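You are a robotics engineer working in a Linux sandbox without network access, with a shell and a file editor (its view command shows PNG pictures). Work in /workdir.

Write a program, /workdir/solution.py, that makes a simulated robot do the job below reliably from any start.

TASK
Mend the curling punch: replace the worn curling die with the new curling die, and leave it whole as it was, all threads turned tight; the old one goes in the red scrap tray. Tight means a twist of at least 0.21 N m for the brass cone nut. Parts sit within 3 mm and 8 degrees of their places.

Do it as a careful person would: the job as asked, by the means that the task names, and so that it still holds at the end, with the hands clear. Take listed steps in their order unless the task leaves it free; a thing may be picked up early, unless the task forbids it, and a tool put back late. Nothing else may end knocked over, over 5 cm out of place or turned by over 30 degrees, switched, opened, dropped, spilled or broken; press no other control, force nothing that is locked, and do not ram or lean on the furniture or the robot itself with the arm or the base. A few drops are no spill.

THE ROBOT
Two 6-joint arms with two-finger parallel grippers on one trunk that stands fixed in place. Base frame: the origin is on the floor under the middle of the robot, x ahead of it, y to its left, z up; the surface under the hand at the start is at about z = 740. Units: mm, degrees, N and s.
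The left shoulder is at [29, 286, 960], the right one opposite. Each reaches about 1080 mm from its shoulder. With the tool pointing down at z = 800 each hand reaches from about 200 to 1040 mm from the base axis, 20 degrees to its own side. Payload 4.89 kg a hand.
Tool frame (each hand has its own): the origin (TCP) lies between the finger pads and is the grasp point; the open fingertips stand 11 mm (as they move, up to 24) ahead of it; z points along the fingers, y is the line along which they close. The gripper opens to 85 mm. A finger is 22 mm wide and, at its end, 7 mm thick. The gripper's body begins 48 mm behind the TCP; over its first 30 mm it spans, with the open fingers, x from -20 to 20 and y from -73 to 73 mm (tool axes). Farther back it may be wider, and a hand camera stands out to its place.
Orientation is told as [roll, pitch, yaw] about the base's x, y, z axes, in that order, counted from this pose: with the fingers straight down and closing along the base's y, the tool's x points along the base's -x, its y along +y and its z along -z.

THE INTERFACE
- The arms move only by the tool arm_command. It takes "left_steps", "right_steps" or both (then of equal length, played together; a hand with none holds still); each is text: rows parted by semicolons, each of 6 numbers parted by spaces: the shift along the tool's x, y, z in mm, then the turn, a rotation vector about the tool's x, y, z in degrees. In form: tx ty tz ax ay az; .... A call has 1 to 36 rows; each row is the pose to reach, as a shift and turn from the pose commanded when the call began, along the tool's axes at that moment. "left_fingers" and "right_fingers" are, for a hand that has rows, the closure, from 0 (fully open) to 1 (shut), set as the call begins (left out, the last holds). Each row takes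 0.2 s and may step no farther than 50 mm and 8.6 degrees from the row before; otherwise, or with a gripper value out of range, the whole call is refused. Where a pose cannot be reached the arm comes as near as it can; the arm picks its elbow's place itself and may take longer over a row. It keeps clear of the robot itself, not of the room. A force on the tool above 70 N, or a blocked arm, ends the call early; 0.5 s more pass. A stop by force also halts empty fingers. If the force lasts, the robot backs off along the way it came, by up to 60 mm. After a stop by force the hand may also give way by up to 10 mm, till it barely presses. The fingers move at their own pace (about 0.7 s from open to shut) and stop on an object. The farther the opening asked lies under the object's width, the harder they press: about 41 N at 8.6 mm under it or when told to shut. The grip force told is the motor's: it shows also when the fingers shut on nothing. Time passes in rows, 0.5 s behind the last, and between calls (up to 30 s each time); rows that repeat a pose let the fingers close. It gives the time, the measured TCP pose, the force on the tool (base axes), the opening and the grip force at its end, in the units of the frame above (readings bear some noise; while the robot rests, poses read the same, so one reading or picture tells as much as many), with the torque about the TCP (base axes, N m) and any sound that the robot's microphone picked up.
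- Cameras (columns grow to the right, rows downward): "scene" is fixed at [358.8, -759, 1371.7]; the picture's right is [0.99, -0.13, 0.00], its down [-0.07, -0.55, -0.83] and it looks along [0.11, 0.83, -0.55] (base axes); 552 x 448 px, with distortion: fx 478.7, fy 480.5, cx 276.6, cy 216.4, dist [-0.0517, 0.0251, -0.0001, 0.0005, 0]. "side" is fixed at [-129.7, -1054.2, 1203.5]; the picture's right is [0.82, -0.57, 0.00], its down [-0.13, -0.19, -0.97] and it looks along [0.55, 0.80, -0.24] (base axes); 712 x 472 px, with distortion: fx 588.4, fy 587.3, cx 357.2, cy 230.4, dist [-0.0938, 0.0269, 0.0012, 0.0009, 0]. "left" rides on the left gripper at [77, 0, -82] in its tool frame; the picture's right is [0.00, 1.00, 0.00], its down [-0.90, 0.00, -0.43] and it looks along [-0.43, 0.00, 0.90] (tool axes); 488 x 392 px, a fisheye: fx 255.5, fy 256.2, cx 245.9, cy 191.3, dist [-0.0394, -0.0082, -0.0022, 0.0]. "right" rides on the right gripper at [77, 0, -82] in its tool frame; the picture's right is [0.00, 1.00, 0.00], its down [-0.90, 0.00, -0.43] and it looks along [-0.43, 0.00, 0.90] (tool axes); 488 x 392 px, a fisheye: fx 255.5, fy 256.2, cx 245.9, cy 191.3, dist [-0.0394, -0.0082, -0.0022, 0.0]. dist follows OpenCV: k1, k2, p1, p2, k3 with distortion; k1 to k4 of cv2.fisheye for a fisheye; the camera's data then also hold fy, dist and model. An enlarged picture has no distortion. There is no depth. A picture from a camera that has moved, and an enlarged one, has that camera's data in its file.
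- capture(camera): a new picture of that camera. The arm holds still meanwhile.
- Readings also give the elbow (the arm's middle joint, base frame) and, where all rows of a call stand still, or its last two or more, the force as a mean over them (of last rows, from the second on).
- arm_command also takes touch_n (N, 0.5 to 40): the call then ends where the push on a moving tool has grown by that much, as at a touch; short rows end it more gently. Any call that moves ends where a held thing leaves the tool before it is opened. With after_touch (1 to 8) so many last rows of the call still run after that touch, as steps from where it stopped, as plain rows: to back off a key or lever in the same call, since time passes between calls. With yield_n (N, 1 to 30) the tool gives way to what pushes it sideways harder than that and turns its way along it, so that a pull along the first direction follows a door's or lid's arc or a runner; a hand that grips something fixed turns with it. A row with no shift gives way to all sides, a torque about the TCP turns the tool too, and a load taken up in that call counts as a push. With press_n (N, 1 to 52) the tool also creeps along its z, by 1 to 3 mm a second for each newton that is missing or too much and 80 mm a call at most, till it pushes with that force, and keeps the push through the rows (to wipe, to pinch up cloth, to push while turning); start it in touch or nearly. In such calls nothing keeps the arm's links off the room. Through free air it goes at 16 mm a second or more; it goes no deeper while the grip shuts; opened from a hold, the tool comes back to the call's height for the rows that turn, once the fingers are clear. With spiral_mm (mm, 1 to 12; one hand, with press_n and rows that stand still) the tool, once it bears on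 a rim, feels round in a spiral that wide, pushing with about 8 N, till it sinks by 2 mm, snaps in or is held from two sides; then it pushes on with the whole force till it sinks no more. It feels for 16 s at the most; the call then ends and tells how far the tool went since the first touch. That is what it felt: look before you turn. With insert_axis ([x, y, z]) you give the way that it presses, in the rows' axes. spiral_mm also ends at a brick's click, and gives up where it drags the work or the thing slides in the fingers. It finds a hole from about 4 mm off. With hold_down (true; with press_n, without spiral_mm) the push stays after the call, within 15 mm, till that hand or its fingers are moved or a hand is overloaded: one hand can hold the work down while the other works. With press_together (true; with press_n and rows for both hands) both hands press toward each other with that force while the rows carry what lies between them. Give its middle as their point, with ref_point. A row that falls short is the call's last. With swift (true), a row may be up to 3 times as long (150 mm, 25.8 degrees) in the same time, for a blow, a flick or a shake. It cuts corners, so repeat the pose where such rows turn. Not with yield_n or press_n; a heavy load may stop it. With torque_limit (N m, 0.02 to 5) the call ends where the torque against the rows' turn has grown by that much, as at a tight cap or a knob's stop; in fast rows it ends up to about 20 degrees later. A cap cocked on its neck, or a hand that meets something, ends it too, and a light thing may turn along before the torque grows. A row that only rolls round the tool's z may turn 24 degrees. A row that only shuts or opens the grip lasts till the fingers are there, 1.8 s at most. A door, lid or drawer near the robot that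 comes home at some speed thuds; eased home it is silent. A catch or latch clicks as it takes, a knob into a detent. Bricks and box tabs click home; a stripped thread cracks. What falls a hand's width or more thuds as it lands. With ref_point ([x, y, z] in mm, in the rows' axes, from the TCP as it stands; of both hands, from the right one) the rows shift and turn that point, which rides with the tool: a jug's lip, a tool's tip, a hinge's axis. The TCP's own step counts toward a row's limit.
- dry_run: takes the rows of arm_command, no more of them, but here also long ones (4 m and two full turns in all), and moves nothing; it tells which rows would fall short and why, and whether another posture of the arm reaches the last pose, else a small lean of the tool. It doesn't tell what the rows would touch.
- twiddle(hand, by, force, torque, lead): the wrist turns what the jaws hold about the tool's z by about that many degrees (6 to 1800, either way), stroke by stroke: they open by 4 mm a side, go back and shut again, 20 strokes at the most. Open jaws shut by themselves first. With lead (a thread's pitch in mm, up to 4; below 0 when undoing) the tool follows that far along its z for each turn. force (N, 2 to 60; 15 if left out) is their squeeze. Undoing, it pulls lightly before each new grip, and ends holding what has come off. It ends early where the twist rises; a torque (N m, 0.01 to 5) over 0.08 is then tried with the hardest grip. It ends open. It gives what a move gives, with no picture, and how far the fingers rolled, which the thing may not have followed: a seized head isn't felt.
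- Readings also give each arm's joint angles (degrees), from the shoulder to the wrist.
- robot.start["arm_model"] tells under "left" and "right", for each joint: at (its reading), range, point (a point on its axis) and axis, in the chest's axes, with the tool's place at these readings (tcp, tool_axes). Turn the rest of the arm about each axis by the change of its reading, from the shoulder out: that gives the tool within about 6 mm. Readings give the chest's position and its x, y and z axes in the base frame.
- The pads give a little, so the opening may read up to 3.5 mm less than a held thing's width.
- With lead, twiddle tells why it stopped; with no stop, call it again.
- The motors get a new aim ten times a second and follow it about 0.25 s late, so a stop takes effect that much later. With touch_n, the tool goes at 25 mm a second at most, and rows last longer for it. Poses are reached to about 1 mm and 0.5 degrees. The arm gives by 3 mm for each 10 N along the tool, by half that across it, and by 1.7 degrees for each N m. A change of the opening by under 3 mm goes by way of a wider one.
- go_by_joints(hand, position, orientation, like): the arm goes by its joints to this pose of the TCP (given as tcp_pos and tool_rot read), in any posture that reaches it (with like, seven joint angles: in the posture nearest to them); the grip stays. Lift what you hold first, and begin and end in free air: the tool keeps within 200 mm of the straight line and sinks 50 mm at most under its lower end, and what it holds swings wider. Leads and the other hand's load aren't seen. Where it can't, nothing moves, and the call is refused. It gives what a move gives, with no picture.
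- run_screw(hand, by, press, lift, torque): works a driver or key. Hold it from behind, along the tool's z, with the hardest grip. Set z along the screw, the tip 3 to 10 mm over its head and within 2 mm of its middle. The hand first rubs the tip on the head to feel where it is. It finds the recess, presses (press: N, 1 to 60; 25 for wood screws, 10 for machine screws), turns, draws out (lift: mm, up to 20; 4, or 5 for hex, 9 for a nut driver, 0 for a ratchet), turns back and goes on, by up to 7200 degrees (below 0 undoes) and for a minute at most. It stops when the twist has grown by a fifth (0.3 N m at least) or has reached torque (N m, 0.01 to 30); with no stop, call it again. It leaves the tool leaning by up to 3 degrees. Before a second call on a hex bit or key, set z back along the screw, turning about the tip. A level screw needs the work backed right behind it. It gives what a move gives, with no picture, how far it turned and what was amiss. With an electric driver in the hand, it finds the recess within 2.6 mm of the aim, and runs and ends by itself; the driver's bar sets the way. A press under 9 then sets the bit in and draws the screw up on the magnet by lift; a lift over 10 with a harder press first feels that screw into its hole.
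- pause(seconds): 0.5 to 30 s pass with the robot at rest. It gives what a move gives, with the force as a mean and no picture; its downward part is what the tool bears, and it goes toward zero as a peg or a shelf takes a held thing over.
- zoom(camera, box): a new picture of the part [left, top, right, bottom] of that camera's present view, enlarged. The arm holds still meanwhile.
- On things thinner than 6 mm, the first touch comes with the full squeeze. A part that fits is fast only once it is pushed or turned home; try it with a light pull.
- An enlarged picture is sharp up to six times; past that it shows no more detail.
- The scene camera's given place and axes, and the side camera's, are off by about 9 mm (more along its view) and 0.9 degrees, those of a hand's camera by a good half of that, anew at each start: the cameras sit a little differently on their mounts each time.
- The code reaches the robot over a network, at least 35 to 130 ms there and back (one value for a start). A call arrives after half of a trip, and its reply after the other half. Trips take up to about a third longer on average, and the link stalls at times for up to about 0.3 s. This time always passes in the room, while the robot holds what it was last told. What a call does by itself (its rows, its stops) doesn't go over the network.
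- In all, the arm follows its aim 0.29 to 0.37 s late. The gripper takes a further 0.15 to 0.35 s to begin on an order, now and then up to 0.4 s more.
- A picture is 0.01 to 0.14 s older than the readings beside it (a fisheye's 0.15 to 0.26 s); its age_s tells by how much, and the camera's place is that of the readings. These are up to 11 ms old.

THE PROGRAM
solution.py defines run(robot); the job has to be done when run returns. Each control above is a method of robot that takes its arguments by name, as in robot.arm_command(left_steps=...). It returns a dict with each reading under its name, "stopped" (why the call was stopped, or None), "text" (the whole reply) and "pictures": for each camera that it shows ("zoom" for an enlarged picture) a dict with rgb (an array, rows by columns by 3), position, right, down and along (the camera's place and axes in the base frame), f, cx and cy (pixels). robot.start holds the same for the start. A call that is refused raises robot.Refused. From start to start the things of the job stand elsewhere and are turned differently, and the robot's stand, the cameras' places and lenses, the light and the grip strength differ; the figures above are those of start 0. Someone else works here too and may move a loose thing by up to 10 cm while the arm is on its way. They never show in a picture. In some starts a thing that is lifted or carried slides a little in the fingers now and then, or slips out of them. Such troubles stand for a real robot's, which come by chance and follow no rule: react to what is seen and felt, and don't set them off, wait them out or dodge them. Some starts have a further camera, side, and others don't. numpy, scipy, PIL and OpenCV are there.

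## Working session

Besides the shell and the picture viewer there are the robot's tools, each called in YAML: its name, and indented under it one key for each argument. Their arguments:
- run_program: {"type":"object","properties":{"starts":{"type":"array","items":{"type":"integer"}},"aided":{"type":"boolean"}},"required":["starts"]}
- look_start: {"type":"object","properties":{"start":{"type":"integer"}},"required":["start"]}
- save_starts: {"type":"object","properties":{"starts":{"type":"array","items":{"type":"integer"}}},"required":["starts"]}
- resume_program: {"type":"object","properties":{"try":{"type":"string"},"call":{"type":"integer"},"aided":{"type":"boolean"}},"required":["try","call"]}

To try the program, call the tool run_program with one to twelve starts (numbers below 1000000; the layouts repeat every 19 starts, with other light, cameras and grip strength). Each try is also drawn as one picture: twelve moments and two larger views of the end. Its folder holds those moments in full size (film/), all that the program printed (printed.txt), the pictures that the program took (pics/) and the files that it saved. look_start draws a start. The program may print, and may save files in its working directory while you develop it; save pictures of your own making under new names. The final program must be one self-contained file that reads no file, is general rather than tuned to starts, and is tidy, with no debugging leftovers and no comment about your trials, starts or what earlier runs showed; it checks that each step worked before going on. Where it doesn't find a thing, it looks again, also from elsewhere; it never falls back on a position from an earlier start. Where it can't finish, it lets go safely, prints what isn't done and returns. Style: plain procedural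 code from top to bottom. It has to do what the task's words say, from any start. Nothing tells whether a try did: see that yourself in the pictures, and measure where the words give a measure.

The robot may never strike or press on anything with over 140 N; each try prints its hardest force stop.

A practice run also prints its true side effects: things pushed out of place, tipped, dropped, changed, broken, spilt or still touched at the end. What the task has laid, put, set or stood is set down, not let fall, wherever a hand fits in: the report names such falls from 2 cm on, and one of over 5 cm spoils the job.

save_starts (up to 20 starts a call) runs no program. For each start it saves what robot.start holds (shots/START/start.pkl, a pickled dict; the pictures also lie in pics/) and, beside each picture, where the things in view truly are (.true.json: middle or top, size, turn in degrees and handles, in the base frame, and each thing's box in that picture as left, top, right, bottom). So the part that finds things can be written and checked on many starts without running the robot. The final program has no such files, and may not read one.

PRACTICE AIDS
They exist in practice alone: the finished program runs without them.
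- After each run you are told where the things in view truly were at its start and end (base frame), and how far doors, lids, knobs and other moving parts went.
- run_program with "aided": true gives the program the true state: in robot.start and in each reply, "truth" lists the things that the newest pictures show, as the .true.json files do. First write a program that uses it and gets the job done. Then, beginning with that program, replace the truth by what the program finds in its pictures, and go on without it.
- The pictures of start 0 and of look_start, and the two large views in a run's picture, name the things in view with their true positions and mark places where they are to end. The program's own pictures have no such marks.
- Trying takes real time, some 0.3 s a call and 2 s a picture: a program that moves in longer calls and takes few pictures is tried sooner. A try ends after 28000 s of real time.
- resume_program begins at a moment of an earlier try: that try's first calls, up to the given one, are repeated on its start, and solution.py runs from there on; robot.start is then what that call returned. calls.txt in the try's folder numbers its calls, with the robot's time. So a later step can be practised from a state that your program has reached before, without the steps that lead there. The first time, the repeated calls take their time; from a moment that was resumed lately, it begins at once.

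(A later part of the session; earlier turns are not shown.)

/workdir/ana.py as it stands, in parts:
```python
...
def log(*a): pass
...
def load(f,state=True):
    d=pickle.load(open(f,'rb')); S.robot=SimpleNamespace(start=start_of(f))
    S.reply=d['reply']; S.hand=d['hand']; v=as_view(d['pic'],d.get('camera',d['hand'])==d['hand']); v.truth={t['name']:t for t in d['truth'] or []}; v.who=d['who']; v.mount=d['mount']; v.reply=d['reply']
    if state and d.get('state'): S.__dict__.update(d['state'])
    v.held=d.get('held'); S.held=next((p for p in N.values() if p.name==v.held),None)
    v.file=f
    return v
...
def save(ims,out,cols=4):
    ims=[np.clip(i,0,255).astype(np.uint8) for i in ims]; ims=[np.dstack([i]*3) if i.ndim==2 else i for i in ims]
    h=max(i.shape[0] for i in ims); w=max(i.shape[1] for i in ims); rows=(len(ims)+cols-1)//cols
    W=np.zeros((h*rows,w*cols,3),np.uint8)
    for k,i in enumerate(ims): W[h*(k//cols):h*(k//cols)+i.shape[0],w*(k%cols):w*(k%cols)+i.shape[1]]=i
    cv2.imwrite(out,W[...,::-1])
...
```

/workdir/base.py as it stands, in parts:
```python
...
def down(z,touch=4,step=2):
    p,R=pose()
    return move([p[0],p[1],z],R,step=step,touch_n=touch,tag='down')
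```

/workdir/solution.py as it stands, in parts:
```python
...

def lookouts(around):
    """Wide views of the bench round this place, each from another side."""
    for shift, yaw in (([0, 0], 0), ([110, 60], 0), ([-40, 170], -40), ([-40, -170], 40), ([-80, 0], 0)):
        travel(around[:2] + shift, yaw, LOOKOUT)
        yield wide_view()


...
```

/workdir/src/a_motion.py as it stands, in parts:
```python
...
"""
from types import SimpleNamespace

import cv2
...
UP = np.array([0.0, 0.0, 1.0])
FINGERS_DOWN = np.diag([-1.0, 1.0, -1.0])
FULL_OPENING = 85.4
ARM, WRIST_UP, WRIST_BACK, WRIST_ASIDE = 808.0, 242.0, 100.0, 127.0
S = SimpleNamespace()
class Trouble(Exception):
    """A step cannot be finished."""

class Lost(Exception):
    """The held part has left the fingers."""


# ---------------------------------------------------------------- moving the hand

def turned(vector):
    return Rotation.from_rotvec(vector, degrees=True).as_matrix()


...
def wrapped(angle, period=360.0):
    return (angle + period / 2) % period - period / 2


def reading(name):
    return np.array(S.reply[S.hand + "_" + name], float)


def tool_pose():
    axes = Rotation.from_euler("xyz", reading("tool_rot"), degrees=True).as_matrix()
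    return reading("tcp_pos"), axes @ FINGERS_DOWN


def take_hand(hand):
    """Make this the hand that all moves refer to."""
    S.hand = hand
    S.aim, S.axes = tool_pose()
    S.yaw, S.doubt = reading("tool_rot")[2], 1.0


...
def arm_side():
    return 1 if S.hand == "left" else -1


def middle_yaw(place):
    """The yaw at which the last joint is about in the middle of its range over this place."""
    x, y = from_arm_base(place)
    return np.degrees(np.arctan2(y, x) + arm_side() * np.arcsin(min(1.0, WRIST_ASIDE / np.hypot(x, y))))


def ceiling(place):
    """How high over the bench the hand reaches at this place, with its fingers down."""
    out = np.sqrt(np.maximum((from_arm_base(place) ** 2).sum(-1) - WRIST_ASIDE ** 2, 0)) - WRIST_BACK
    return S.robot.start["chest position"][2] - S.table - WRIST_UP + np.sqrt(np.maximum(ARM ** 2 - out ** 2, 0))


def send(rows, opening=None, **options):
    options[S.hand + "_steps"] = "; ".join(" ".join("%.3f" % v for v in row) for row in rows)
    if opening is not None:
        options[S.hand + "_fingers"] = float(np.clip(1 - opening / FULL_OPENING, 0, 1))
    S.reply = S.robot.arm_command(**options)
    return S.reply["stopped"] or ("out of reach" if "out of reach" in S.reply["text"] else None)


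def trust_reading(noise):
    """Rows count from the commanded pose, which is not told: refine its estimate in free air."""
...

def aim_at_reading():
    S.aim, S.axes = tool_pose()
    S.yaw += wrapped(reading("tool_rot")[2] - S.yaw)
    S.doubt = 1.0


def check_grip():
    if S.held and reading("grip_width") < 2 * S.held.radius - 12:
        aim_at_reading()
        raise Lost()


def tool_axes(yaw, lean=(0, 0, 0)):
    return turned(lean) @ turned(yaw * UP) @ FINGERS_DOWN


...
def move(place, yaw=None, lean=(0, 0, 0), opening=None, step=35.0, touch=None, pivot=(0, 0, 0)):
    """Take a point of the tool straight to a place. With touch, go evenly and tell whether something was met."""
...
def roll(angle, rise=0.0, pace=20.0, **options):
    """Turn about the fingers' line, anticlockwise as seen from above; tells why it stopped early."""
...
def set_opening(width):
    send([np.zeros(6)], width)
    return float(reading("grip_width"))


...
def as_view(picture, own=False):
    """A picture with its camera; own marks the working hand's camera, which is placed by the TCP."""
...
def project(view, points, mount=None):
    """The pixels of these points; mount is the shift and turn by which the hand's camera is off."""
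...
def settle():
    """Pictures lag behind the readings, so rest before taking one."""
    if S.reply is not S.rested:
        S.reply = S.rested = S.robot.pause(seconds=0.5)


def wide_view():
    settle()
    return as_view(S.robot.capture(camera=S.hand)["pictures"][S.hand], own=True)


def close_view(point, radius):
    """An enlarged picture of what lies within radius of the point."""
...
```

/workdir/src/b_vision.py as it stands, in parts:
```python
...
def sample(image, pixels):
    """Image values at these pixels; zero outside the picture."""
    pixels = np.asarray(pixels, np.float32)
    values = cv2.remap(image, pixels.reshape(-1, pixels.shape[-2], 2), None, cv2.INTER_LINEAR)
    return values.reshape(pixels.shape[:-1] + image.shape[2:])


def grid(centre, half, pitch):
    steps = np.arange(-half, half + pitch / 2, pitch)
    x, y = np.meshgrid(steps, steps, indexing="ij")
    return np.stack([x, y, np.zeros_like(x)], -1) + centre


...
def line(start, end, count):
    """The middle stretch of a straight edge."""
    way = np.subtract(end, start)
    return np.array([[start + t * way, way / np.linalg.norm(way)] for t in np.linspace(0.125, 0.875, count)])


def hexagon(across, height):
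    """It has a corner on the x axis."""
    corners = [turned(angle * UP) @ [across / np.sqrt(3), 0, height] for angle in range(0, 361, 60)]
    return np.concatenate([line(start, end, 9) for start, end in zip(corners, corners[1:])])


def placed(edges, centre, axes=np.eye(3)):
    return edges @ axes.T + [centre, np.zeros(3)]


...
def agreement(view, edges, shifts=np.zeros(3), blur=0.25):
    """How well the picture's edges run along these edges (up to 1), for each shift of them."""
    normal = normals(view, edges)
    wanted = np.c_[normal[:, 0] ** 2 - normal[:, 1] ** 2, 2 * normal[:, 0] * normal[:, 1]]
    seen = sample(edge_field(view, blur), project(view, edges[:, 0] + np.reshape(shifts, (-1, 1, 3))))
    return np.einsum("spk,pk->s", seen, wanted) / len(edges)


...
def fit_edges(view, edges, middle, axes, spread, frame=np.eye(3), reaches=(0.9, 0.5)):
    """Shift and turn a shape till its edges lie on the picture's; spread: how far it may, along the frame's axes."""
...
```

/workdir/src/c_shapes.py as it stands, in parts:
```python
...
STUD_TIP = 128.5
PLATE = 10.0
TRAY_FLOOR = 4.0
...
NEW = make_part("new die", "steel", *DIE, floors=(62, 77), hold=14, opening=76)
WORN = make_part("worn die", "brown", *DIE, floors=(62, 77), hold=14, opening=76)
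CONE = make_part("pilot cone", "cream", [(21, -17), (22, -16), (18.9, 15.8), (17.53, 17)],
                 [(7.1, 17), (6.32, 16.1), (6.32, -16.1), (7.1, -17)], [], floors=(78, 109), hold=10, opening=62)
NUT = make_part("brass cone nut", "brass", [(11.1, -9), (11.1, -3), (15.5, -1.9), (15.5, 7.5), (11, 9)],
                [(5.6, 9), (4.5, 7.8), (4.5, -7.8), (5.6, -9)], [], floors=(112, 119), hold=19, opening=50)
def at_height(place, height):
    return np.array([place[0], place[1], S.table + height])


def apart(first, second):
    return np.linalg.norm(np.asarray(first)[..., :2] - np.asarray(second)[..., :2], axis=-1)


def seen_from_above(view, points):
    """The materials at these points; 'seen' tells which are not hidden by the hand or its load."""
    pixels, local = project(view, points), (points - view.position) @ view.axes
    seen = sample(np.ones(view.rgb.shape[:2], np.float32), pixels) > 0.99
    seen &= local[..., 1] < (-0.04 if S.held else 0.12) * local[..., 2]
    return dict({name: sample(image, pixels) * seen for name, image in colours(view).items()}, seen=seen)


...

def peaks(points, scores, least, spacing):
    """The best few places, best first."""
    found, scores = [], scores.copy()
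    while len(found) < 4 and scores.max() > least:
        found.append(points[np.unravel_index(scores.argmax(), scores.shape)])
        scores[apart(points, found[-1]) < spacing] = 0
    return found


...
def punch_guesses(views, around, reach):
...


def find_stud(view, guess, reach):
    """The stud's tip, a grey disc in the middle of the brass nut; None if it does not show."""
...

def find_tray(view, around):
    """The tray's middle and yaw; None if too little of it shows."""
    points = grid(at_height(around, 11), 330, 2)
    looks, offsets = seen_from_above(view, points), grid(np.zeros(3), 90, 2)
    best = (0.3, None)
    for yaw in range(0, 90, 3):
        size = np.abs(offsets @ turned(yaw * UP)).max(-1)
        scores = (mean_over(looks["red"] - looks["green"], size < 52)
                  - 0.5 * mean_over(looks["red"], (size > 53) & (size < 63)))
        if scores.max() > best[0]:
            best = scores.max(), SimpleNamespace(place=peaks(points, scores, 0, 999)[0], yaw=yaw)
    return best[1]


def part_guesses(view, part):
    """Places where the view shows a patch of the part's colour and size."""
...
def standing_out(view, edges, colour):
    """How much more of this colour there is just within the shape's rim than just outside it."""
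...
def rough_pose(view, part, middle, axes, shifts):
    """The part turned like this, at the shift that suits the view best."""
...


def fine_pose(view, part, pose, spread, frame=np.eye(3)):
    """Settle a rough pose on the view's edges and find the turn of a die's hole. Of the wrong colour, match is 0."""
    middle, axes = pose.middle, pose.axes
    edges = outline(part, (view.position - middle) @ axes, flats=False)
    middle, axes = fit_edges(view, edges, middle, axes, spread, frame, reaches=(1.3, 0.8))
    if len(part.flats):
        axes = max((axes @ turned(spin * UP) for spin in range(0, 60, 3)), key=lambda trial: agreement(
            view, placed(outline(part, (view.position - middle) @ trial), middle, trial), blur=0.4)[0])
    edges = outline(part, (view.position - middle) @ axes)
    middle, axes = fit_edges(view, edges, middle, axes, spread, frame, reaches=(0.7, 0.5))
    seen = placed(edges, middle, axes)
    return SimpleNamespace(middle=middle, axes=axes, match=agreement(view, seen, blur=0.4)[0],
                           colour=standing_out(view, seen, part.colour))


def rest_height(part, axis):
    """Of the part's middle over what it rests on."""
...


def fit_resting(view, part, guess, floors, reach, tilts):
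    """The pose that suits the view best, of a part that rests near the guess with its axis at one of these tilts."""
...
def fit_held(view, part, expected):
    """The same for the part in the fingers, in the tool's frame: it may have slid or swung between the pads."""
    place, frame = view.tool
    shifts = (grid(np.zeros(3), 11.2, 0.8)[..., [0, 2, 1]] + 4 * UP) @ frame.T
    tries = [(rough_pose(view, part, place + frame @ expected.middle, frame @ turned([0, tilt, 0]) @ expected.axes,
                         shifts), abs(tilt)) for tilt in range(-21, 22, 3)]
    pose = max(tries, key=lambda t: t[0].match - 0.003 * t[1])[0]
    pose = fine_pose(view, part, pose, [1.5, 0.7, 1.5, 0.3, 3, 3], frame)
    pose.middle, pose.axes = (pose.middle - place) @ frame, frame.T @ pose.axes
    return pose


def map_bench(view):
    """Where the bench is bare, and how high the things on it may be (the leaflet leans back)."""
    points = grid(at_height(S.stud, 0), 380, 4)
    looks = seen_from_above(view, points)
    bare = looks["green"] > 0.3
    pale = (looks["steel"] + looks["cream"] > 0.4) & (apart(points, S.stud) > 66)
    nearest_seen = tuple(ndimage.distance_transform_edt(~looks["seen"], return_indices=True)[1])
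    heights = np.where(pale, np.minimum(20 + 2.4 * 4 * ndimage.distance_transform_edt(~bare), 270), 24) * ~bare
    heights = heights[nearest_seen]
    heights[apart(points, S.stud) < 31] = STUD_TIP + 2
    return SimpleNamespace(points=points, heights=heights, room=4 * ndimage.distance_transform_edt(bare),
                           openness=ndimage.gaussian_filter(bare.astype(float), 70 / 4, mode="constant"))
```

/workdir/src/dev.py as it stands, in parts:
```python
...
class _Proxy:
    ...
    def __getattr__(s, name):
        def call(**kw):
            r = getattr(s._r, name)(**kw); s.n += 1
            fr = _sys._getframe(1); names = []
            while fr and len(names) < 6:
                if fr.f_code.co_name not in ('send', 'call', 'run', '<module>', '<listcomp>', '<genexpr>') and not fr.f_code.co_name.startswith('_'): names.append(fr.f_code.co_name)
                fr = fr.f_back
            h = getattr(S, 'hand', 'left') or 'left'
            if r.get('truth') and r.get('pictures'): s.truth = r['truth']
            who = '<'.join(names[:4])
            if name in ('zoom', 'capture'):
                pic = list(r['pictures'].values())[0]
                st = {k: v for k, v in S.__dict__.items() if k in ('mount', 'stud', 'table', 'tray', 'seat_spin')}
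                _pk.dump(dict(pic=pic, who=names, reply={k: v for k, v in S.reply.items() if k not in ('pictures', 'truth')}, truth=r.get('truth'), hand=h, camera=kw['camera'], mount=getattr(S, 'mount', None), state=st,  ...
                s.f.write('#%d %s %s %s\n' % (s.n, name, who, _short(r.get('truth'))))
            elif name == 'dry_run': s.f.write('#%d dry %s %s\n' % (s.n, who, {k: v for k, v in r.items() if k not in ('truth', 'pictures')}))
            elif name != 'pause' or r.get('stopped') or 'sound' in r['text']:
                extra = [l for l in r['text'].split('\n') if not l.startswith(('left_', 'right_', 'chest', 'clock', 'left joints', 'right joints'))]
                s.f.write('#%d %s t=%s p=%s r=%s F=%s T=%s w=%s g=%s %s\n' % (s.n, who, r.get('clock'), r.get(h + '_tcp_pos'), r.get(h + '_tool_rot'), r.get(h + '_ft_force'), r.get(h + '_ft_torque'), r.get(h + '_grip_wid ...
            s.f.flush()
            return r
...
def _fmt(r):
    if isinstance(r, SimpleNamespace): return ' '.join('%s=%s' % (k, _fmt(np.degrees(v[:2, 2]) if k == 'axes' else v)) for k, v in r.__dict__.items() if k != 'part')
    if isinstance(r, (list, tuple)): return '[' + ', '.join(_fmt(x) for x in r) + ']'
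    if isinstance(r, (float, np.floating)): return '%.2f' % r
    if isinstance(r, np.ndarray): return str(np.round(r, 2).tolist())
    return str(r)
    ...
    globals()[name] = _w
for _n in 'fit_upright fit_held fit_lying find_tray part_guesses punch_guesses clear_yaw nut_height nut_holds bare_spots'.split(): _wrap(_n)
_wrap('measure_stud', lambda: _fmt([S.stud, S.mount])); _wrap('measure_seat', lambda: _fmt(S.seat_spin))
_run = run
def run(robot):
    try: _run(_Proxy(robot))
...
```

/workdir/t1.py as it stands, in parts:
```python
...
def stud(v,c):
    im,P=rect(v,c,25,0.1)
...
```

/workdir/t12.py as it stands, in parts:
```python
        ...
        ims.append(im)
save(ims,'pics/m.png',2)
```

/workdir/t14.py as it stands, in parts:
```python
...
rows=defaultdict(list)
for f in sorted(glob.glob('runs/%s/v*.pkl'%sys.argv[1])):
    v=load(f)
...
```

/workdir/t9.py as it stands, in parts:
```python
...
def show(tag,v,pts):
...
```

```bash
cd /workdir && python3 - <<'E'
p='src/a_motion.py'; s=open(p).read()
s=s.replace('''class Lost(Exception):
    """The held part has left the fingers."""


''','')
s=s.replace('''        aim_at_reading()
        raise Lost()
''','''        name, S.held = S.held.name, None
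        aim_at_reading()
        raise Trouble("the %s slipped out of the fingers" % name)
''')
s=s.replace('''from types import SimpleNamespace
''','''from contextlib import suppress
from types import SimpleNamespace
''')
open(p,'w').write(s)
p='src/c_shapes.py'; s=open(p).read()
s=s.replace('''    seen = placed(edges, middle, axes)
    return SimpleNamespace(middle=middle, axes=axes, match=agreement(view, seen, blur=0.4)[0],
                           colour=standing_out(view, seen, part.colour))
''','''    colour = standing_out(view, placed(edges, middle, axes), part.colour)
    match = agreement(view, placed(edges, middle, axes), blur=0.4)[0] + 0.4 * colour
    return SimpleNamespace(middle=middle, axes=axes, match=match * (colour > 0.12), colour=colour)
''')
s=s.replace('''def find_tray(view, around):''','''def find_tray(view):''').replace("grid(at_height(around, 11), 330, 2)","grid(at_height(S.stud, 11), 330, 2)")
s=s.replace('''    tries = [(rough_pose(view, part, place + frame @ expected.middle, frame @ turned([0, tilt, 0]) @ expected.axes,
                         shifts), abs(tilt)) for tilt in range(-21, 22, 3)]
    pose = max(tries, key=lambda t: t[0].match - 0.003 * t[1])[0]
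    pose = fine_pose(view, part, pose, [1.5, 0.7, 1.5, 0.3, 3, 3], frame)
''','''    tries = []
    for tilt in range(-21, 22, 3):
        for across in np.arange(-8, 8.1, 0.8):
            middle = place + frame @ (expected.middle + [across, 0, 0])
            pose = rough_pose(view, part, middle, frame @ turned([0, tilt, 0]) @ expected.axes, shifts)
            tries.append((pose.match - 0.003 * abs(tilt) - 0.015 * abs(across), pose))
    pose = fine_pose(view, part, max(tries, key=lambda t: t[0])[1], [0.3, 0.7, 1.5, 0.3, 3, 3], frame)
''').replace("    shifts = (grid(np.zeros(3), 11.2, 0.8)[..., [0, 2, 1]] + 4 * UP) @ frame.T\n","    shifts = np.outer(np.arange(-8, 16, 0.6), frame[:, 2])\n")
s=s[:s.index('def map_bench')]+'''def from_tray_middle(points):
    """The distance from the tray's middle, counted square like the tray itself."""
    if S.tray is None:
        return np.full(np.shape(points)[:-1], np.inf)
    return np.abs((points - S.tray.place) @ turned(S.tray.yaw * UP))[..., :2].max(-1)


def map_bench(view):
    """Bring up to date where the bench is bare, and how high the things on it may be (the leaflet leans back)."""
    bench = S.bench
    bench.points = grid(at_height(S.stud, 0), 380, 4)
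    looks = seen_from_above(view, bench.points)
    bench.seen = looks["seen"] | bench.seen
    bench.bare = np.where(looks["seen"], looks["green"] > 0.3, bench.bare)
    bench.pale = np.where(looks["seen"], looks["steel"] + looks["cream"] > 0.4, bench.pale)
    bench.room = 4 * ndimage.distance_transform_edt(bench.bare)
    from_stud, from_tray = apart(bench.points, S.stud), from_tray_middle(bench.points)
    leaning = np.minimum(20 + 2.4 * 4 * ndimage.distance_transform_edt(~bench.bare), 270)
    heights = np.where(bench.pale & (from_stud > 66), leaning, 24) * ~bench.bare
    heights = heights[tuple(ndimage.distance_transform_edt(~bench.seen, return_indices=True)[1])]
    bench.heights = np.select([from_stud < 31, from_tray < 44, from_tray < 52], [STUD_TIP + 2, 0, 22], heights)
    bench.known = (from_stud < 31) | (from_tray < 52)
'''
open(p,'w').write(s)
E
cat > src/d_work.py <<'E'


# ---------------------------------------------------------------- getting about

LOOKOUT, TRAVEL, HOVER = 390.0, 178.0, 70.0
ANY_YAW = np.arange(-180, 180, 15)


def clear_height(start, end):
    """How high the hand must go to pass over all that stands between these places."""
    if S.bench.heights is None:
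        return LOOKOUT
    near = apart(S.bench.points[..., None, :], np.linspace(start[:2], end[:2], 12)).min(-1) < 95
    return max(TRAVEL, S.bench.heights[near].max(initial=0) + 45)


def in_reach_over(place, height):
    return at_height(place, min(height, ceiling(place)))


def travel(place, yaw, height=TRAVEL, opening=None):
    """Go up clear of all that stands on the way, across, and down to this height over the place."""
    if apart(place, S.aim) > 20:
        level = max(height, clear_height(S.aim, place))
        if S.aim[2] < in_reach_over(S.aim, level)[2] - 3:
            move(in_reach_over(S.aim, level))
        if level > height:
            move(in_reach_over(place, level), yaw, opening=opening)
    move(in_reach_over(place, height), yaw, opening=opening)


def missing_room(place, axes, opening, ignore=0.0):
    """By how much the hand and wrist, placed like this, come nearer than 20 mm to the things on the bench."""
    corners = [(11, opening / 2 + 7, 22), (13, opening / 2 + 22, -8), (20, 73, -35), (20, 50, -35), (38, 38, -78),
               (38, 38, -130)]
    hand = [[x * ahead, y * side, z] for ahead in (-1, 0, 1) for side in (-1, 1) for x, y, z in corners]
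    hand += [[x, y, -62] for x in (55, 80, 100) for y in (-22, 22)]
    wrist = place - WRIST_UP * axes[:, 2]
    aside = turned(middle_yaw(wrist) * UP)[:, 1]
    back = np.cross(aside, axes[:, 2])
    back = WRIST_BACK * back / np.linalg.norm(back)
    joints = wrist + np.array([0 * back, back, back + arm_side() * WRIST_ASIDE * aside])
    distance = apart(S.bench.points, place)
    counts = S.bench.known | (distance > ignore)
    counts &= (S.bench.heights > 0) & ((distance < 160) | (S.bench.heights > 60))
    cells, tops = S.bench.points[counts], S.table + S.bench.heights[counts]
    rooms = [np.where(tops > points[:, 2:] - radius, apart(points[:, None], cells) - radius + 6, 20).min(initial=20)
             for points, radius in ((place + hand @ axes.T, 6), (joints, 64))]
    return 20 - min(rooms)


def usable_yaws(place, yaws):
    """Those of these yaws that the last joint allows at this place."""
    middle = middle_yaw(place)
    return [middle + turn for turn in wrapped(np.asarray(yaws) - middle) if abs(turn) <= 150]


def clear_yaw(place, opening, yaws=ANY_YAW, ignore=0.0):
    """Of these yaws, a near one that leaves the hand most room at this place, and the room that is missing."""
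    options = [(yaw, missing_room(place, tool_axes(yaw), opening, ignore)) for yaw in usable_yaws(place, yaws)]
    return min(options, key=lambda option: 24 * option[1] + abs(option[0] - S.yaw))


def choose_hand(place):
    """Work with the hand on this side and draw the other away."""
    hand, other = ("left", "right") if place[1] > -30 else ("right", "left")
    if hand != S.hand:
        take_hand(other)
        move(in_reach_over(S.aim, LOOKOUT))
        move(at_height([450, 520 * arm_side()], LOOKOUT), 0)
        take_hand(hand)
        move(in_reach_over(S.aim, LOOKOUT), opening=FULL_OPENING)


# ---------------------------------------------------------------- finding things

def punch_places():
    """Likely places of the punch: by the first pictures, then by looking along the bench."""
    yield from punch_guesses([as_view(picture) for picture in S.robot.start["pictures"].values()], [600, 0], 500)
    for place in ([480, 0], [480, 300], [480, -300], [750, 150], [750, -150]):
        choose_hand(place)
        travel(place, 0, LOOKOUT)
        yield from punch_guesses([wide_view()], place, 300)[:1]


def measure_stud():
    """Place the stud and the hand's camera by views from several sides; tells whether enough of them agree."""
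    views, pixels, middle = [], [], middle_yaw(S.stud)

    def misfit(values):
        off = [(project(view, values[6:], values[:6]) - pixel) / view.scale / 0.1 for view, pixel in zip(views, pixels)]
        return np.r_[np.ravel(off), values[:3] / 4, values[3:6] / 0.5, (values[8] - S.table - STUD_TIP) / 4]

    for yaw, lean, offset in ((-middle, 0, [0, 0, 260]), (0, 0, [0, 0, 130]), (0, 20, [0, 0, 50]), (0, -20, [0, 0, 50]),
                              (70, 0, [25, -75, 50]), (0, 0, [85, 0, 50]), (-70, 0, [25, 75, 50]), (0, 0, [0, 0, 35])):
        if not views and offset[2] < 100:
            return False
        move(S.stud, middle + yaw, turned(middle * UP) @ [lean, 0, 0], pivot=offset, step=25)
        view = close_view(S.stud - 15 * UP, 45)
        tip = find_stud(view, S.stud, 18)
        if tip is not None:
            views.append(view)
            pixels.append(project(view, tip))
            result = least_squares(misfit, np.r_[S.mount, S.stud])
            S.mount, S.stud = result.x[:6], result.x[6:]
    return len(views) >= 6 and np.abs(result.fun[:-7]).max() < 8


def find_punch():
    for guess in punch_places():
        choose_hand(guess)
        if ceiling(guess) < LOOKOUT:
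            continue
        S.mount = np.zeros(6)
        travel(guess, 0, LOOKOUT)
        for foot in punch_guesses([wide_view()], guess, 70)[:1]:
            S.stud = at_height(foot, STUD_TIP)
            if measure_stud():
                S.table = S.stud[2] - STUD_TIP
                NUT.place = CONE.place = WORN.place = S.stud
                return
    raise Trouble("the punch was not found")


def lookouts():
    """Wide views of the bench round the punch, each from another side; they keep the map up to date."""
    for shift, yaw in (([0, 0], 0), ([110, 60], 0), ([-40, 170], -40), ([-40, -170], 40), ([-80, 0], 0)):
        if ceiling(S.stud[:2] + shift) > LOOKOUT - 50:
            travel(S.stud[:2] + shift, yaw, LOOKOUT)
            view = wide_view()
            S.tray = find_tray(view) or S.tray
            map_bench(view)
            yield view


def survey():
    return next(lookouts())


def part_places(part):
    """Where the part may be: where it was last, and then what the wide views show."""
    if part.place is not None:
        yield part.place
    for view in lookouts():
        yield from (guess for guess in part_guesses(view, part) if ceiling(guess) > TRAVEL - 40)


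def on_punch(place):
    return apart(place, S.stud) < 10


def in_tray(place):
    return from_tray_middle(place) < 40


def look_at(part, guess, reach):
    """Look for the part, any way up, within reach of the guess; tells whether it is there."""
    if on_punch(guess):
        floors, reach, searches = part.floors, 4, [(0,), (10,)]
    else:
        floors = [TRAY_FLOOR] if in_tray(guess) else [0, PLATE] if apart(guess, S.stud) < 65 else [0]
        searches = [(0, 180), (90,), (12, 25, 40, 60, 78, 102, 120, 140, 155, 168)]
    view = close_view(at_height(guess, np.mean(floors) + part.half), np.hypot(part.radius, part.half) + reach + 4)
    poses = []
    for tilts in searches:
        poses.append(fit_resting(view, part, guess, floors, reach, tilts))
        if poses[-1].match > 0.8:
            break
    best = max(poses, key=lambda pose: pose.match)
    if best.match > 0.6:
        part.pose, part.place = best, best.middle
    return best.match > 0.6


def heading(vector):
    return np.degrees(np.arctan2(vector[1], vector[0]))


# ---------------------------------------------------------------- taking and setting down

def grip(part):
    if abs(set_opening(0) + 2 - 2 * part.radius) < 5:
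        S.held, part.place = part, None
    return S.held is not None


def release(opening):
    S.held = None
    set_opening(opening)


def lift():
    if S.aim[2] > S.table + TRAVEL - 3:
        return
    if not on_punch(S.aim):
        move(in_reach_over(S.aim, TRAVEL), step=20)
    elif move(at_height(S.aim, TRAVEL), step=5, touch=20):
        raise Trouble("the hand is caught on the spindle")


def note_hold(part):
    """How the part, as it was last seen, sits in the fingers that have shut on it."""
    place, axes = tool_pose()
    S.hold = SimpleNamespace(middle=(part.pose.middle - place) @ axes * [1, 0, 1], axes=axes.T @ part.pose.axes)


def grip_yaw(part, middle, axis):
    """A yaw with room for the hand, at which the fingers close across the part's axis."""
    if on_punch(middle):
        return 0
    yaws = ANY_YAW if abs(axis[2]) > 0.99 else heading(axis) + np.array([0, 180])
    return clear_yaw(middle + part.hold * UP, part.opening, yaws, ignore=part.radius + 12)[0]


def take(part):
    """Find the part, grip it as it lies and lift it clear of everything."""
    for guess in part_places(part):
        travel(guess, grip_yaw(part, at_height(guess, part.half), UP), clear_height(guess, guess), part.opening)
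        if not look_at(part, guess, 20):
            continue
        if on_punch(part.place) and part is NUT:
            return unscrew_nut()
        if not on_punch(part.place):
            yaw = grip_yaw(part, part.place, part.pose.axes[:, 2])
            if abs(yaw - S.yaw) > 20:
                move(S.aim, yaw)
            travel(part.place, yaw, max(HOVER, part.place[2] - S.table + part.radius + 34))
            if not look_at(part, part.place, 8):
                continue
        move([*part.place[:2], S.aim[2]])
        move(part.place + part.hold * UP, step=5, touch=6)
        if S.aim[2] < part.place[2] + 22 and grip(part):
            note_hold(part)
            return lift()
        set_opening(part.opening)
        lift()
    raise Trouble("the %s was not found or could not be gripped" % part.name)


def look_in_hand():
    """See how the part sits in the fingers; it may have slid."""
    settle()
    check_grip()
    place, axes = tool_pose()
    view = close_view(place + axes @ S.hold.middle, np.hypot(S.held.radius, S.held.half) + 14)
    pose = fit_held(view, S.held, S.hold)
    if pose.match < 0.45:
        raise Trouble("the %s does not sit in the fingers as it should" % S.held.name)
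    S.hold = pose


def held_middle():
    place, axes = tool_pose()
    return place + axes @ S.hold.middle


def stance(axis):
    """The nearest way for a part to rest: upright, upside down or on its side."""
    level = axis * ([0, 0, 1] if abs(axis[2]) > 0.6 else [1, 1, 0])
    return level / np.linalg.norm(level)


def bring(middle, yaw, **options):
    """Move the held part's middle to this place, with the hand leaning so that the part stands square."""
    axis = tool_axes(yaw) @ S.hold.axes[:, 2]
    lean = np.degrees(np.cross(axis, stance(axis)))
    return move(middle, yaw, lean * 20 / max(20, np.linalg.norm(lean)), pivot=S.hold.middle, **options)


def set_down(place, floor, opening):
    """Lower the held part till it stands and let go; False if it met something higher than the floor."""
    part = S.held
    look_in_hand()
    bring(at_height(place, floor + part.radius + 36), S.yaw, step=25)
    rest = at_height(place, floor + rest_height(part, S.axes @ S.hold.axes[:, 2]))
    if not (bring(rest + 8 * UP, S.yaw, step=4, touch=4) or bring(rest - 8 * UP, S.yaw, step=1.5, touch=4)):
        raise Trouble("the %s did not come to stand" % part.name)
    if held_middle()[2] > rest[2] + 10:
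        lift()
        return False
    part.place = rest
    release(opening)
    return True


def look_back(part):
    """Draw the open hand up from the part just set down; tells whether it is there."""
    move(at_height(S.aim, max(HOVER, part.place[2] - S.table + part.radius + 34)), step=12)
    return look_at(part, part.place, 10)


def bare_spots():
    """Bare places with room for the hand; best are those near the punch and well inside the bench."""
    bench, distance = S.bench, apart(S.bench.points, S.stud)
    openness = ndimage.gaussian_filter(bench.bare.astype(float), 70 / 4, mode="constant")
    scores = np.minimum(bench.room, 65) + 100 * openness - 0.12 * distance
    scores *= (bench.room > 45) & (distance > 110) & (ceiling(bench.points) > TRAVEL)
    return peaks(bench.points, scores * (apart(bench.points, np.zeros(2)) > 280), 0, 55, 10)


def put_at(spot, yaw, opening):
    """Set the held part down on this spot, if it is still bare."""
    travel(spot, yaw)
    points = grid(spot, 44, 4)
    looks = seen_from_above(wide_view(), points)
    inside = looks["seen"] & (apart(points, spot) < 44)
    return looks["green"][inside].sum() >= 0.85 * inside.sum() and set_down(spot, 0, opening)


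def put_on_bench(part):
    for spot in bare_spots():
        yaw, cramped = clear_yaw(at_height(spot, part.half + part.hold), part.opening)
        if cramped < 8 and put_at(spot, yaw, part.opening):
            return look_back(part)
    raise Trouble("there is no bare place for the %s" % part.name)


def tray_yaw():
    return clear_yaw(at_height(S.tray.place, 26), 68, S.tray.yaw + np.arange(45, 360, 90))[0]


def tray_stands():
    """Look at the tray from just beside it; tells whether it is still where it was."""
    yaw, last = tray_yaw(), S.tray
    travel(last.place + turned(yaw * UP) @ [25, 0, 0], yaw)
    S.tray = find_tray(wide_view())
    return S.tray is not None and apart(last.place, S.tray.place) < 10


def put_in_tray(part):
    for attempt in range(5):
        if S.tray is None and not any(S.tray for _ in lookouts()):
            break
        if tray_stands():
            travel(S.tray.place, tray_yaw())
            if set_down(S.tray.place, TRAY_FLOOR, 68):
                return look_back(part) and scrapped()
    raise Trouble("the scrap tray was not found or would not take the die")


def scrapped():
    """Whether a view of the bench shows the worn die in the tray."""
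    for view in lookouts():
        for guess in part_guesses(view, WORN)[:1]:
            WORN.place = guess
            return in_tray(guess)
    return False


# ---------------------------------------------------------------- standing a fallen part up

TILTS = (-35, 55)


def fingertip(opening):
    """How far the fingertips stand ahead of the TCP."""
    return np.sqrt(57.15 ** 2 - (opening / 2 - 4.9) ** 2) - 32


def tilt_lean(yaw, tilt):
    """The lean about the fingers' closing line; above zero it lifts the camera's side."""
    return tool_axes(yaw)[:, 1] * tilt


def turning_places(part):
    """Bare spots, each with a yaw at which the hand has the room and the reach to tilt both ways."""
    options = []
    for rank, spot in enumerate(bare_spots()):
        for yaw in usable_yaws(spot, ANY_YAW):
            poses = [(at_height(spot, 26), tool_axes(yaw, tilt_lean(yaw, tilt))) for tilt in TILTS]
            cramped = max(missing_room(*pose, part.opening) for pose in poses)
            options.append((cramped + rank, cramped, spot, yaw, poses))
    for _, cramped, spot, yaw, poses in sorted(options, key=lambda option: option[0]):
        approach = [(at_height(spot, TRAVEL), tool_axes(turn)) for turn in np.linspace(S.yaw, yaw, 4)]
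        if cramped < 12 and within_reach(approach + poses + poses[:1]):
            yield spot, yaw


def quarter_turn(part, spot, heights, tilts):
    """Grip the part at one tilt and stand it down at the other; heights: of its middle, before and after."""
    downs = [np.array([-np.sin(t), 0, np.cos(t)]) for t in np.radians(tilts)]
    middle = fingertip(2 * part.radius) * UP + sum(
        down * max(11 * abs(down[0]) + 2 - height, -8) for down, height in zip(downs, heights))
    first, second = (tilt_lean(S.yaw, tilt) for tilt in tilts)
    move(at_height(spot, heights[0] + 8), lean=first, pivot=middle, step=5)
    move(at_height(spot, heights[0]), lean=first, pivot=middle, step=2, touch=5)
    if not grip(part):
        raise Trouble("the %s got away while it was being turned" % part.name)
    S.hold = SimpleNamespace(middle=middle, axes=FINGERS_DOWN)
    clear = at_height(spot, np.hypot(*heights) + 6)
    move(clear, lean=first, pivot=middle, step=5)
    move(clear, lean=second, pivot=middle)
    move(at_height(spot, heights[1] - 6), lean=second, pivot=middle, step=1.5, touch=4)
    release(2 * part.radius + 10)
    part.place = spot


def stand_up(part):
    """Set the held part down and turn it upright by quarter turns; the open fingers keep it from rolling off."""
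    for spot, yaw in turning_places(part):
        if put_at(spot, yaw, 2 * part.radius + 10):
            axis = S.hold.axes[:, 2]
            upside_down = stance(S.axes @ axis)[2] < 0
            if upside_down:
                quarter_turn(part, spot, (part.half, part.radius), TILTS)
            quarter_turn(part, spot, (part.radius, part.half), TILTS if upside_down or axis[0] > 0 else TILTS[::-1])
            return move(at_height(S.aim, HOVER + 20), step=12)
    raise Trouble("there is no room to turn the %s over" % part.name)


def pick(part):
    """Take the part so that it hangs upright in the fingers; the scrap may hang any way."""
    for attempt in range(4):
        take(part)
        upright = part.pose.axes[2, 2]
        if upright > 0.96 or part is WORN:
            return
        if upright > 0.6:
            put_on_bench(part)
        else:
            stand_up(part)
    raise Trouble("the %s could not be stood upright" % part.name)


# ---------------------------------------------------------------- the spindle

THREAD = 7.0
TIGHT = 0.32


def measure_seat():
    """The turn of the hexagon that carries the die; the worn die's hole gave it roughly."""
    travel(S.stud, 0, opening=FULL_OPENING)
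    view, foot = close_view(at_height(S.stud, 70), 24), at_height(S.stud, 0)
    edges = np.concatenate([hexagon(18, 62), hexagon(18, 75.5)])
    axes = max((turned(spin * UP) for spin in S.seat_spin + np.arange(-6, 7)),
               key=lambda trial: agreement(view, placed(edges, foot, trial), blur=0.4)[0])
    S.seat_spin = heading(fit_edges(view, edges, foot, axes, [0.3, 0.3, 0.01, 0.01, 0.01, 2])[1][:, 0])


def put_on_spindle(part):
    """Lower the held part over the spindle down to its seat; the nut only down to its thread."""
    seat = at_height(S.stud, part.seat + (THREAD if part is NUT else 0))
    yaw = np.clip(S.yaw, -30, 30)
    travel(S.stud, yaw)
    for attempt in range(5):
        look_in_hand()
        if len(part.flats):
            yaw += wrapped(S.seat_spin - heading(tool_axes(yaw) @ S.hold.axes[:, 0]), 60)
        if attempt == 0:
            bring(at_height(S.stud, STUD_TIP + part.half + 14), yaw, step=5)
        else:
            bring([*S.stud[:2], held_middle()[2]], yaw, step=1)
        bring(seat - 4 * UP, yaw, step=2, touch=5)
        if held_middle()[2] > seat[2] + 2:
            send([np.zeros(6)] * 2, press_n=10, spiral_mm=3)
            aim_at_reading()
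            bring(seat - 4 * UP, yaw, step=2, touch=5)
        if held_middle()[2] < seat[2] + 2:
            part.place = seat
            release(part.opening)
            move(at_height(S.aim, TRAVEL), step=10)
            return look_at(part, seat, 4) and (abs(part.place[2] - seat[2]) < 3 or part is NUT)
        move(S.aim + 5 * UP, step=2)
    raise Trouble("the %s does not go down the spindle" % part.name)


def nut_height():
    """Look how far the nut stands over the height that it has when it is home."""
    set_opening(NUT.opening)
    move(at_height(S.stud, TRAVEL), step=10)
    home = at_height(S.stud, NUT.seat)
    pose = rough_pose(close_view(home + 3 * UP, 28), NUT, home, np.eye(3), np.outer(np.arange(-3, 12, 0.25), UP))
    if pose.match < 0.3:
        raise Trouble("the nut is not seen on the stud")
    NUT.pose, NUT.place = pose, pose.middle
    return pose.middle[2] - home[2]


def grip_nut(turn):
    """Swing the open hand to this turn of its last joint and grip the nut on the stud."""
    yaw = middle_yaw(S.stud) + turn
    set_opening(42)
    if abs(yaw - S.yaw) > 1:
        roll(yaw - S.yaw, pace=24)
    trust_reading(1.0)
    if move(NUT.place + NUT.hold * UP, yaw, step=4, touch=8) or abs(set_opening(0) - 2 * NUT.radius) > 4:
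        raise Trouble("the nut could not be gripped on the stud")


def nut_holds():
    """Try the gripped nut with a light pull."""
    send([[0, 0, -rise, 0, 0, 0] for rise in (1, 2, 3, 3, 3, 3)])
    pull = -reading("ft_force")[2]
    send([[0, 0, sink, 0, 0, 0] for sink in (1.5, 3)])
    return pull > 3


def unscrew_nut():
    """Turn the nut back, stroke by stroke, till it lifts off the stud."""
    nut_height()
    for stroke in range(12):
        grip_nut(-150)
        if roll(300, rise=300 / 360):
            raise Trouble("the nut does not turn")
        NUT.place[2] += 300 / 360
        if not nut_holds():
            note_hold(NUT)
            S.held, NUT.place = NUT, None
            if not move(at_height(S.aim, TRAVEL), step=2, touch=8):
                return
            S.held, NUT.place = None, NUT.pose.middle
    raise Trouble("the nut does not come off")


def run_nut_down():
    """Turn the nut on, stroke by stroke, till it resists; tells whether it has then reached the cone."""
    nut_height()
    for stroke in range(12):
        grip_nut(150)
        before = S.yaw
        if stroke < 2:
            stopped = roll(-300, press_n=4, torque_limit=0.12)
            S.aim[2] = reading("tcp_pos")[2]
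        else:
            stopped = roll(-300, rise=-300 / 360, torque_limit=0.12)
        NUT.place[2] += (S.yaw - before) / 360
        if stopped:
            break
    return abs(nut_height()) < 1.6


def tighten_nut():
    """Turn on slowly till the twist rises, then by small steps till it reads tight at rest."""
    for attempt in range(4):
        grip_nut(60)
        if not roll(-68, pace=2, torque_limit=0.2):
            continue
        for step in range(25):
            roll(-1)
            if reading("ft_torque")[2] > TIGHT:
                S.twist = reading("ft_torque")[2]
                return abs(nut_height()) < 1.6
    return False


def put_nut_on(part):
    return put_on_spindle(part) and run_nut_down() and tighten_nut()


# ---------------------------------------------------------------- the job

def back_off():
    """After a mishap: open the hand if it is empty, and raise it."""
    if S.held is None:
        set_opening(76)
    lift()


def carry(part, put):
    """Pick the part and put it; begin anew if it is lost on the way or does not end as it should."""
    reason = "it did not end where it should"
    for attempt in range(7):
        try:
            if S.held:
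                put_on_bench(S.held)
            pick(part)
            if put(part):
                return
        except (Trouble, S.robot.Refused) as trouble:
            reason = trouble
            print("Trying again: %s." % trouble)
            if part.place is None and apart(S.aim, S.stud) < 40:
                part.place = S.stud
            with suppress(Trouble):
                back_off()
    raise Trouble(reason)


def take_nut_off():
    survey()
    carry(NUT, put_on_bench)


def take_cone_off():
    survey()
    carry(CONE, put_on_bench)


def scrap_worn_die():
    survey()
    travel(S.stud, 0, opening=WORN.opening)
    if not look_at(WORN, S.stud, 4):
        raise Trouble("the worn die is not seen on the spindle")
    S.seat_spin = heading(WORN.pose.axes[:, 0])
    carry(WORN, put_in_tray)


def fit_new_die():
    measure_seat()
    carry(NEW, put_on_spindle)


def fit_cone():
    survey()
    carry(CONE, put_on_spindle)


def fit_and_tighten_nut():
    survey()
    carry(NUT, put_nut_on)


def check_scrap_tray():
    if not scrapped():
        carry(WORN, put_in_tray)


def lower_here(part):
    move(at_height(S.aim, 20), step=5, touch=4)
    release(part.opening)


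def let_go():
    """Stand what is still held on the bench, or failing that on what is under it, and draw the hand back."""
    for put in (put_on_bench, lower_here):
        with suppress(Trouble, S.robot.Refused):
            if S.held:
                put(S.held)
    with suppress(Trouble, S.robot.Refused):
        back_off()


def begin(robot):
    S.robot, S.reply, S.rested = robot, robot.start, None
    S.hand, S.held, S.tray, S.table, S.mount, S.stud = None, None, None, 740.0, np.zeros(6), np.zeros(3)
    S.bench = SimpleNamespace(heights=None, seen=False, bare=False, pale=False)
    NEW.place = None


def run(robot):
    begin(robot)
    steps = [find_punch, take_nut_off, take_cone_off, scrap_worn_die, fit_new_die, fit_cone, fit_and_tighten_nut,
             check_scrap_tray]
    for number, step in enumerate(steps):
        try:
            step()
        except (Trouble, robot.Refused) as trouble:
            let_go()
            left = ", ".join(todo.__name__.replace("_", " ") for todo in steps[number:])
            print("Stopped: %s. Not done: %s." % (trouble, left))
            return
    print("The punch is mended; the nut bore a twist of %.2f N m." % S.twist)
E
python3 - <<'E'
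p='/workdir/src/c_shapes.py'; s=open(p).read()
s=s.replace("def peaks(points, scores, least, spacing):","def peaks(points, scores, least, spacing, most=4):").replace("while len(found) < 4 and","while len(found) < most and")
open(p,'w').write(s)
p='/workdir/src/dev.py'; s=open(p).read()
s=s.replace("'fit_upright fit_held fit_lying find_tray part_guesses punch_guesses clear_yaw nut_height nut_holds bare_spots'","'fit_resting fit_held find_tray part_guesses punch_guesses clear_yaw nut_height nut_holds scrapped'")
s=s.replace("np.degrees(v[:2, 2]) if k == 'axes'","v[:, 2] if k == 'axes'")
s=s.replace("'mount', 'stud', 'table', 'tray', 'seat_spin'","'mount', 'stud', 'table', 'tray', 'seat_spin', 'hold'")
s=s.replace("{k: v for k, v in r.items() if k not in ('truth', 'pictures')}))\n            elif name != 'pause'","r['text'][:130]))\n            elif name != 'pause'")
s=s.replace("_run = run\n","def print(*a, **k):\n    _bi.print(*a, **k); log('PRINT', *a)\n_run = run\n")
open(p,'w').write(s)
E
cat > t15.py <<'E'
# maps, spots, guesses on the saved survey pictures
from ana import *
ims=[]
for f in sys.argv[1:]:
    d,n=f.split(':'); fs=[g for g in sorted(glob.glob('runs/%s/v*.pkl'%d)) if 'lookouts' in pickle.load(open(g,'rb'))['who']]
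    v=load(fs[int(n)]); S.bench=SimpleNamespace(heights=None, seen=False, bare=False, pale=False); S.tray=find_tray(v); map_bench(v); S.yaw=0
    sp=bare_spots(); b=S.bench
    im=sample(v.rgb,project(v,b.points)).astype(np.float32); im[...,0]=np.maximum(im[...,0]*0.6,b.heights*0.94); im=cv2.resize(im,None,fx=2.5,fy=2.5).astype(np.uint8)
    px=lambda q:(int((q[1]-S.stud[1]+380)/4*2.5),int((q[0]-S.stud[0]+380)/4*2.5))
    for k,q in enumerate(sp): cv2.putText(im,str(k),px(q),0,0.4,(255,255,0),1)
    for p,c in ((NUT,'n'),(CONE,'c'),(NEW,'d'),(WORN,'w')):
        for k,q in enumerate(part_guesses(v,p)): cv2.putText(im,c+str(k),px(q),0,0.4,(0,255,255),1)
    within_reach=lambda poses:True; t0=time.time()
    tp=list(turning_places(NEW)); print(f,S.hand,len(tp),'%.1fs'%(time.time()-t0),[(int(s[0]),int(s[1]),int(y)) for s,y in tp[:5]])
    for s,y in tp[:40]: cv2.line(im,px(s),px(s+30*np.array([np.cos(np.radians(y)),np.sin(np.radians(y)),0])),(255,0,255),1)
    cv2.putText(im,f,(3,12),0,0.5,(255,255,255),1); ims.append(im)
save(ims,'pics/m.png',4)
E
python3 t15.py 015_start19:2 015_start20:2 015_start21:3 015_start22:2 015_start23:0 015_start24:2 015_start25:2 015_start26:2 015_start27:2 015_start28:2 015_start29:2 015_start30:2
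```

```text
Traceback (most recent call last):
  File "/workdir/t15.py", line 14, in <module>
    tp=list(turning_places(NEW)); print(f,S.hand,len(tp),'%.1fs'%(time.time()-t0),[(int(s[0]),int(s[1]),int(y)) for s,y in tp[:5]])
  File "/workdir/src/d_work.py", line 375, in turning_places
    if cramped < 12 and within_reach(approach + poses + poses[:1]):
                        ~~~~~~~~~~~~^^^^^^^^^^^^^^^^^^^^^^^^^^^^^^
  File "/workdir/src/a_motion.py", line 150, in within_reach
    rows = "; ".join(" ".join("%.3f" % v for v in row_to(*pose)) for pose in poses)
  File "/workdir/src/a_motion.py", line 150, in <genexpr>
    rows = "; ".join(" ".join("%.3f" % v for v in row_to(*pose)) for pose in poses)
                                                  ~~~~~~^^^^^^^
  File "/workdir/src/a_motion.py", line 110, in row_to
    return np.r_[S.axes.T @ (place - S.aim), S.axes.T @ turn_between(S.axes, axes)]
                 ^^^^^^
AttributeError: 'types.SimpleNamespace' object has no attribute 'axes'
```

View /workdir/pics/m.png

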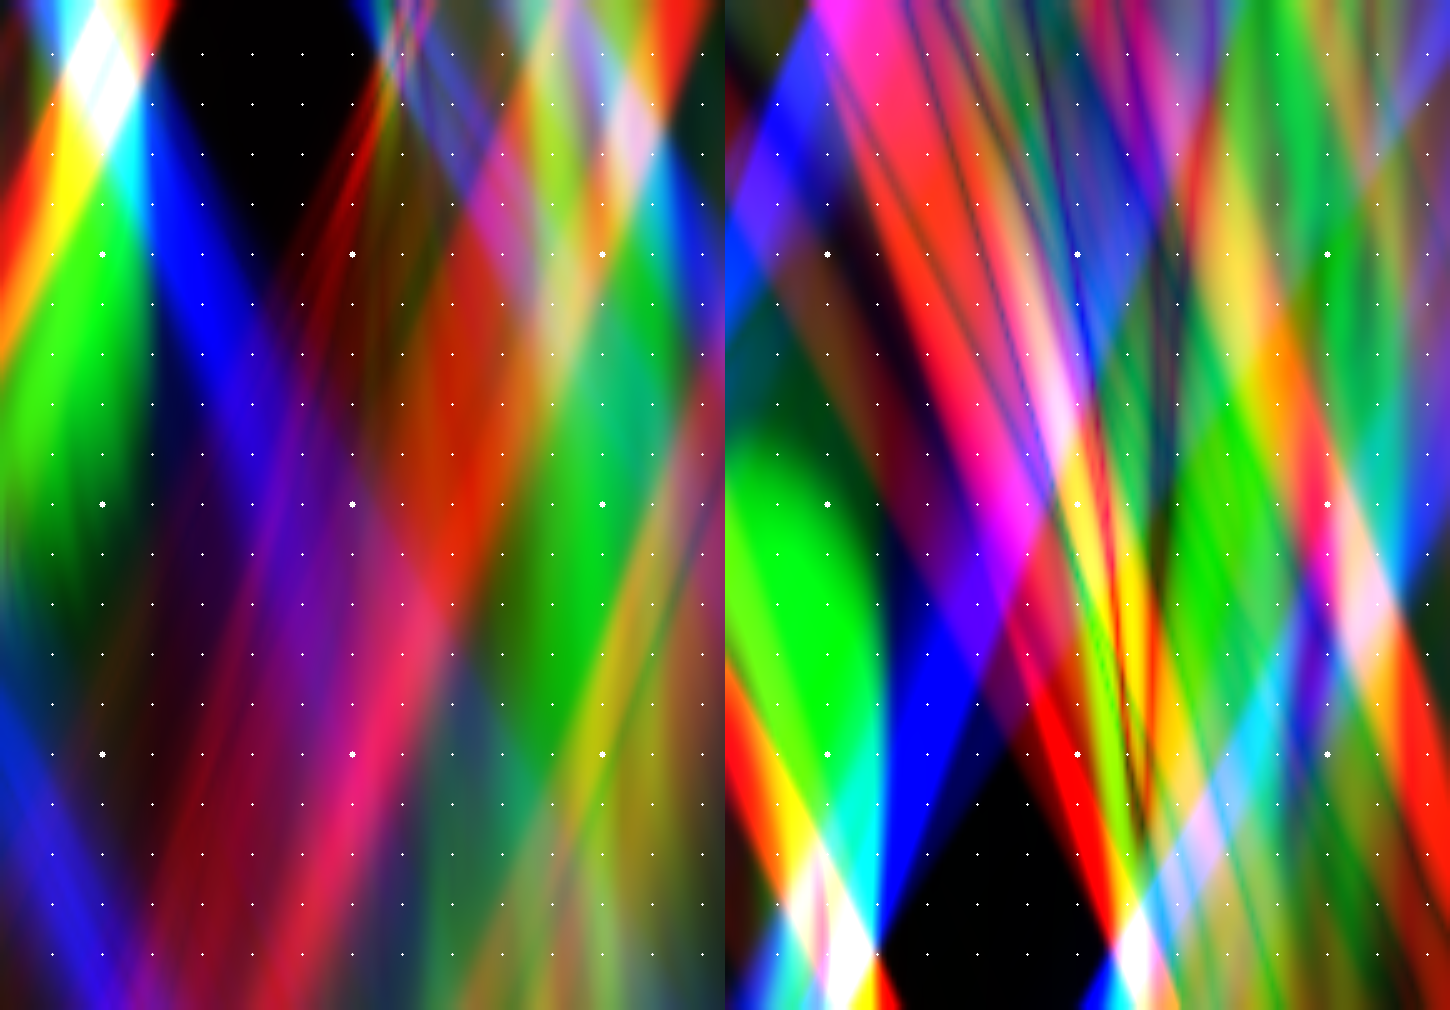

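```bash
cd /workdir && sed -i 's/    within_reach=lambda poses:True; t0/    import ana; ana.within_reach=lambda poses:True; t0/' t15.py && python3 t15.py 015_start19:2 015_start20:2 015_start21:3 015_start22:2 015_start23:0 015_start24:2 015_start25:2 015_start26:2 015_start27:2 015_start28:2 015_start29:2 015_start30:2
```

```text
015_start19:2 right 6 5.8s [(564, -1, 120), (356, 34, -75), (356, 34, 74), (596, -49, 104), (600, -105, -60)]
015_start20:2 right 26 7.7s [(308, 150, 180), (308, 150, 195), (308, 150, 44), (308, 150, 165), (308, 150, 29)]
015_start21:3 left 23 9.7s [(404, 303, -120), (356, 331, -105), (356, 331, -60), (356, 331, 104), (356, 331, 119)]
015_start22:2 right 25 10.7s [(395, 212, 135), (395, 212, 150), (395, 212, 165), (339, 184, 180), (339, 184, 165)]
015_start23:0 left 41 7.8s [(736, 134, -150), (736, 134, -75), (736, 134, -60), (736, 134, -45), (736, 134, -14)]
015_start24:2 left 34 7.7s [(414, 362, -135), (414, 362, -120), (414, 362, -60), (414, 362, -45), (414, 362, -30)]
015_start25:2 left 17 6.9s [(317, 354, -105), (317, 354, -45), (317, 354, 74), (317, 354, 90), (269, 286, -90)]
015_start26:2 left 11 8.7s [(377, 318, -75), (377, 318, -60), (377, 318, 104), (377, 318, 119), (377, 318, 135)]
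015_start27:2 left 5 6.3s [(323, 96, -150), (351, 144, -90), (435, 312, 119), (323, 192, -120), (371, 304, 75)]
015_start28:2 left 38 6.6s [(591, 276, 104), (539, 296, -120), (483, 304, -105), (483, 304, 45), (591, 276, 119)]
015_start29:2 right 10 7.1s [(416, 193, 105), (416, 193, 135), (368, 165, 120), (332, 209, 135), (332, 209, 150)]
015_start30:2 left 59 8.0s [(457, 293, 90), (405, 313, 135), (457, 349, -135), (457, 349, -120), (457, 349, 30)]
```

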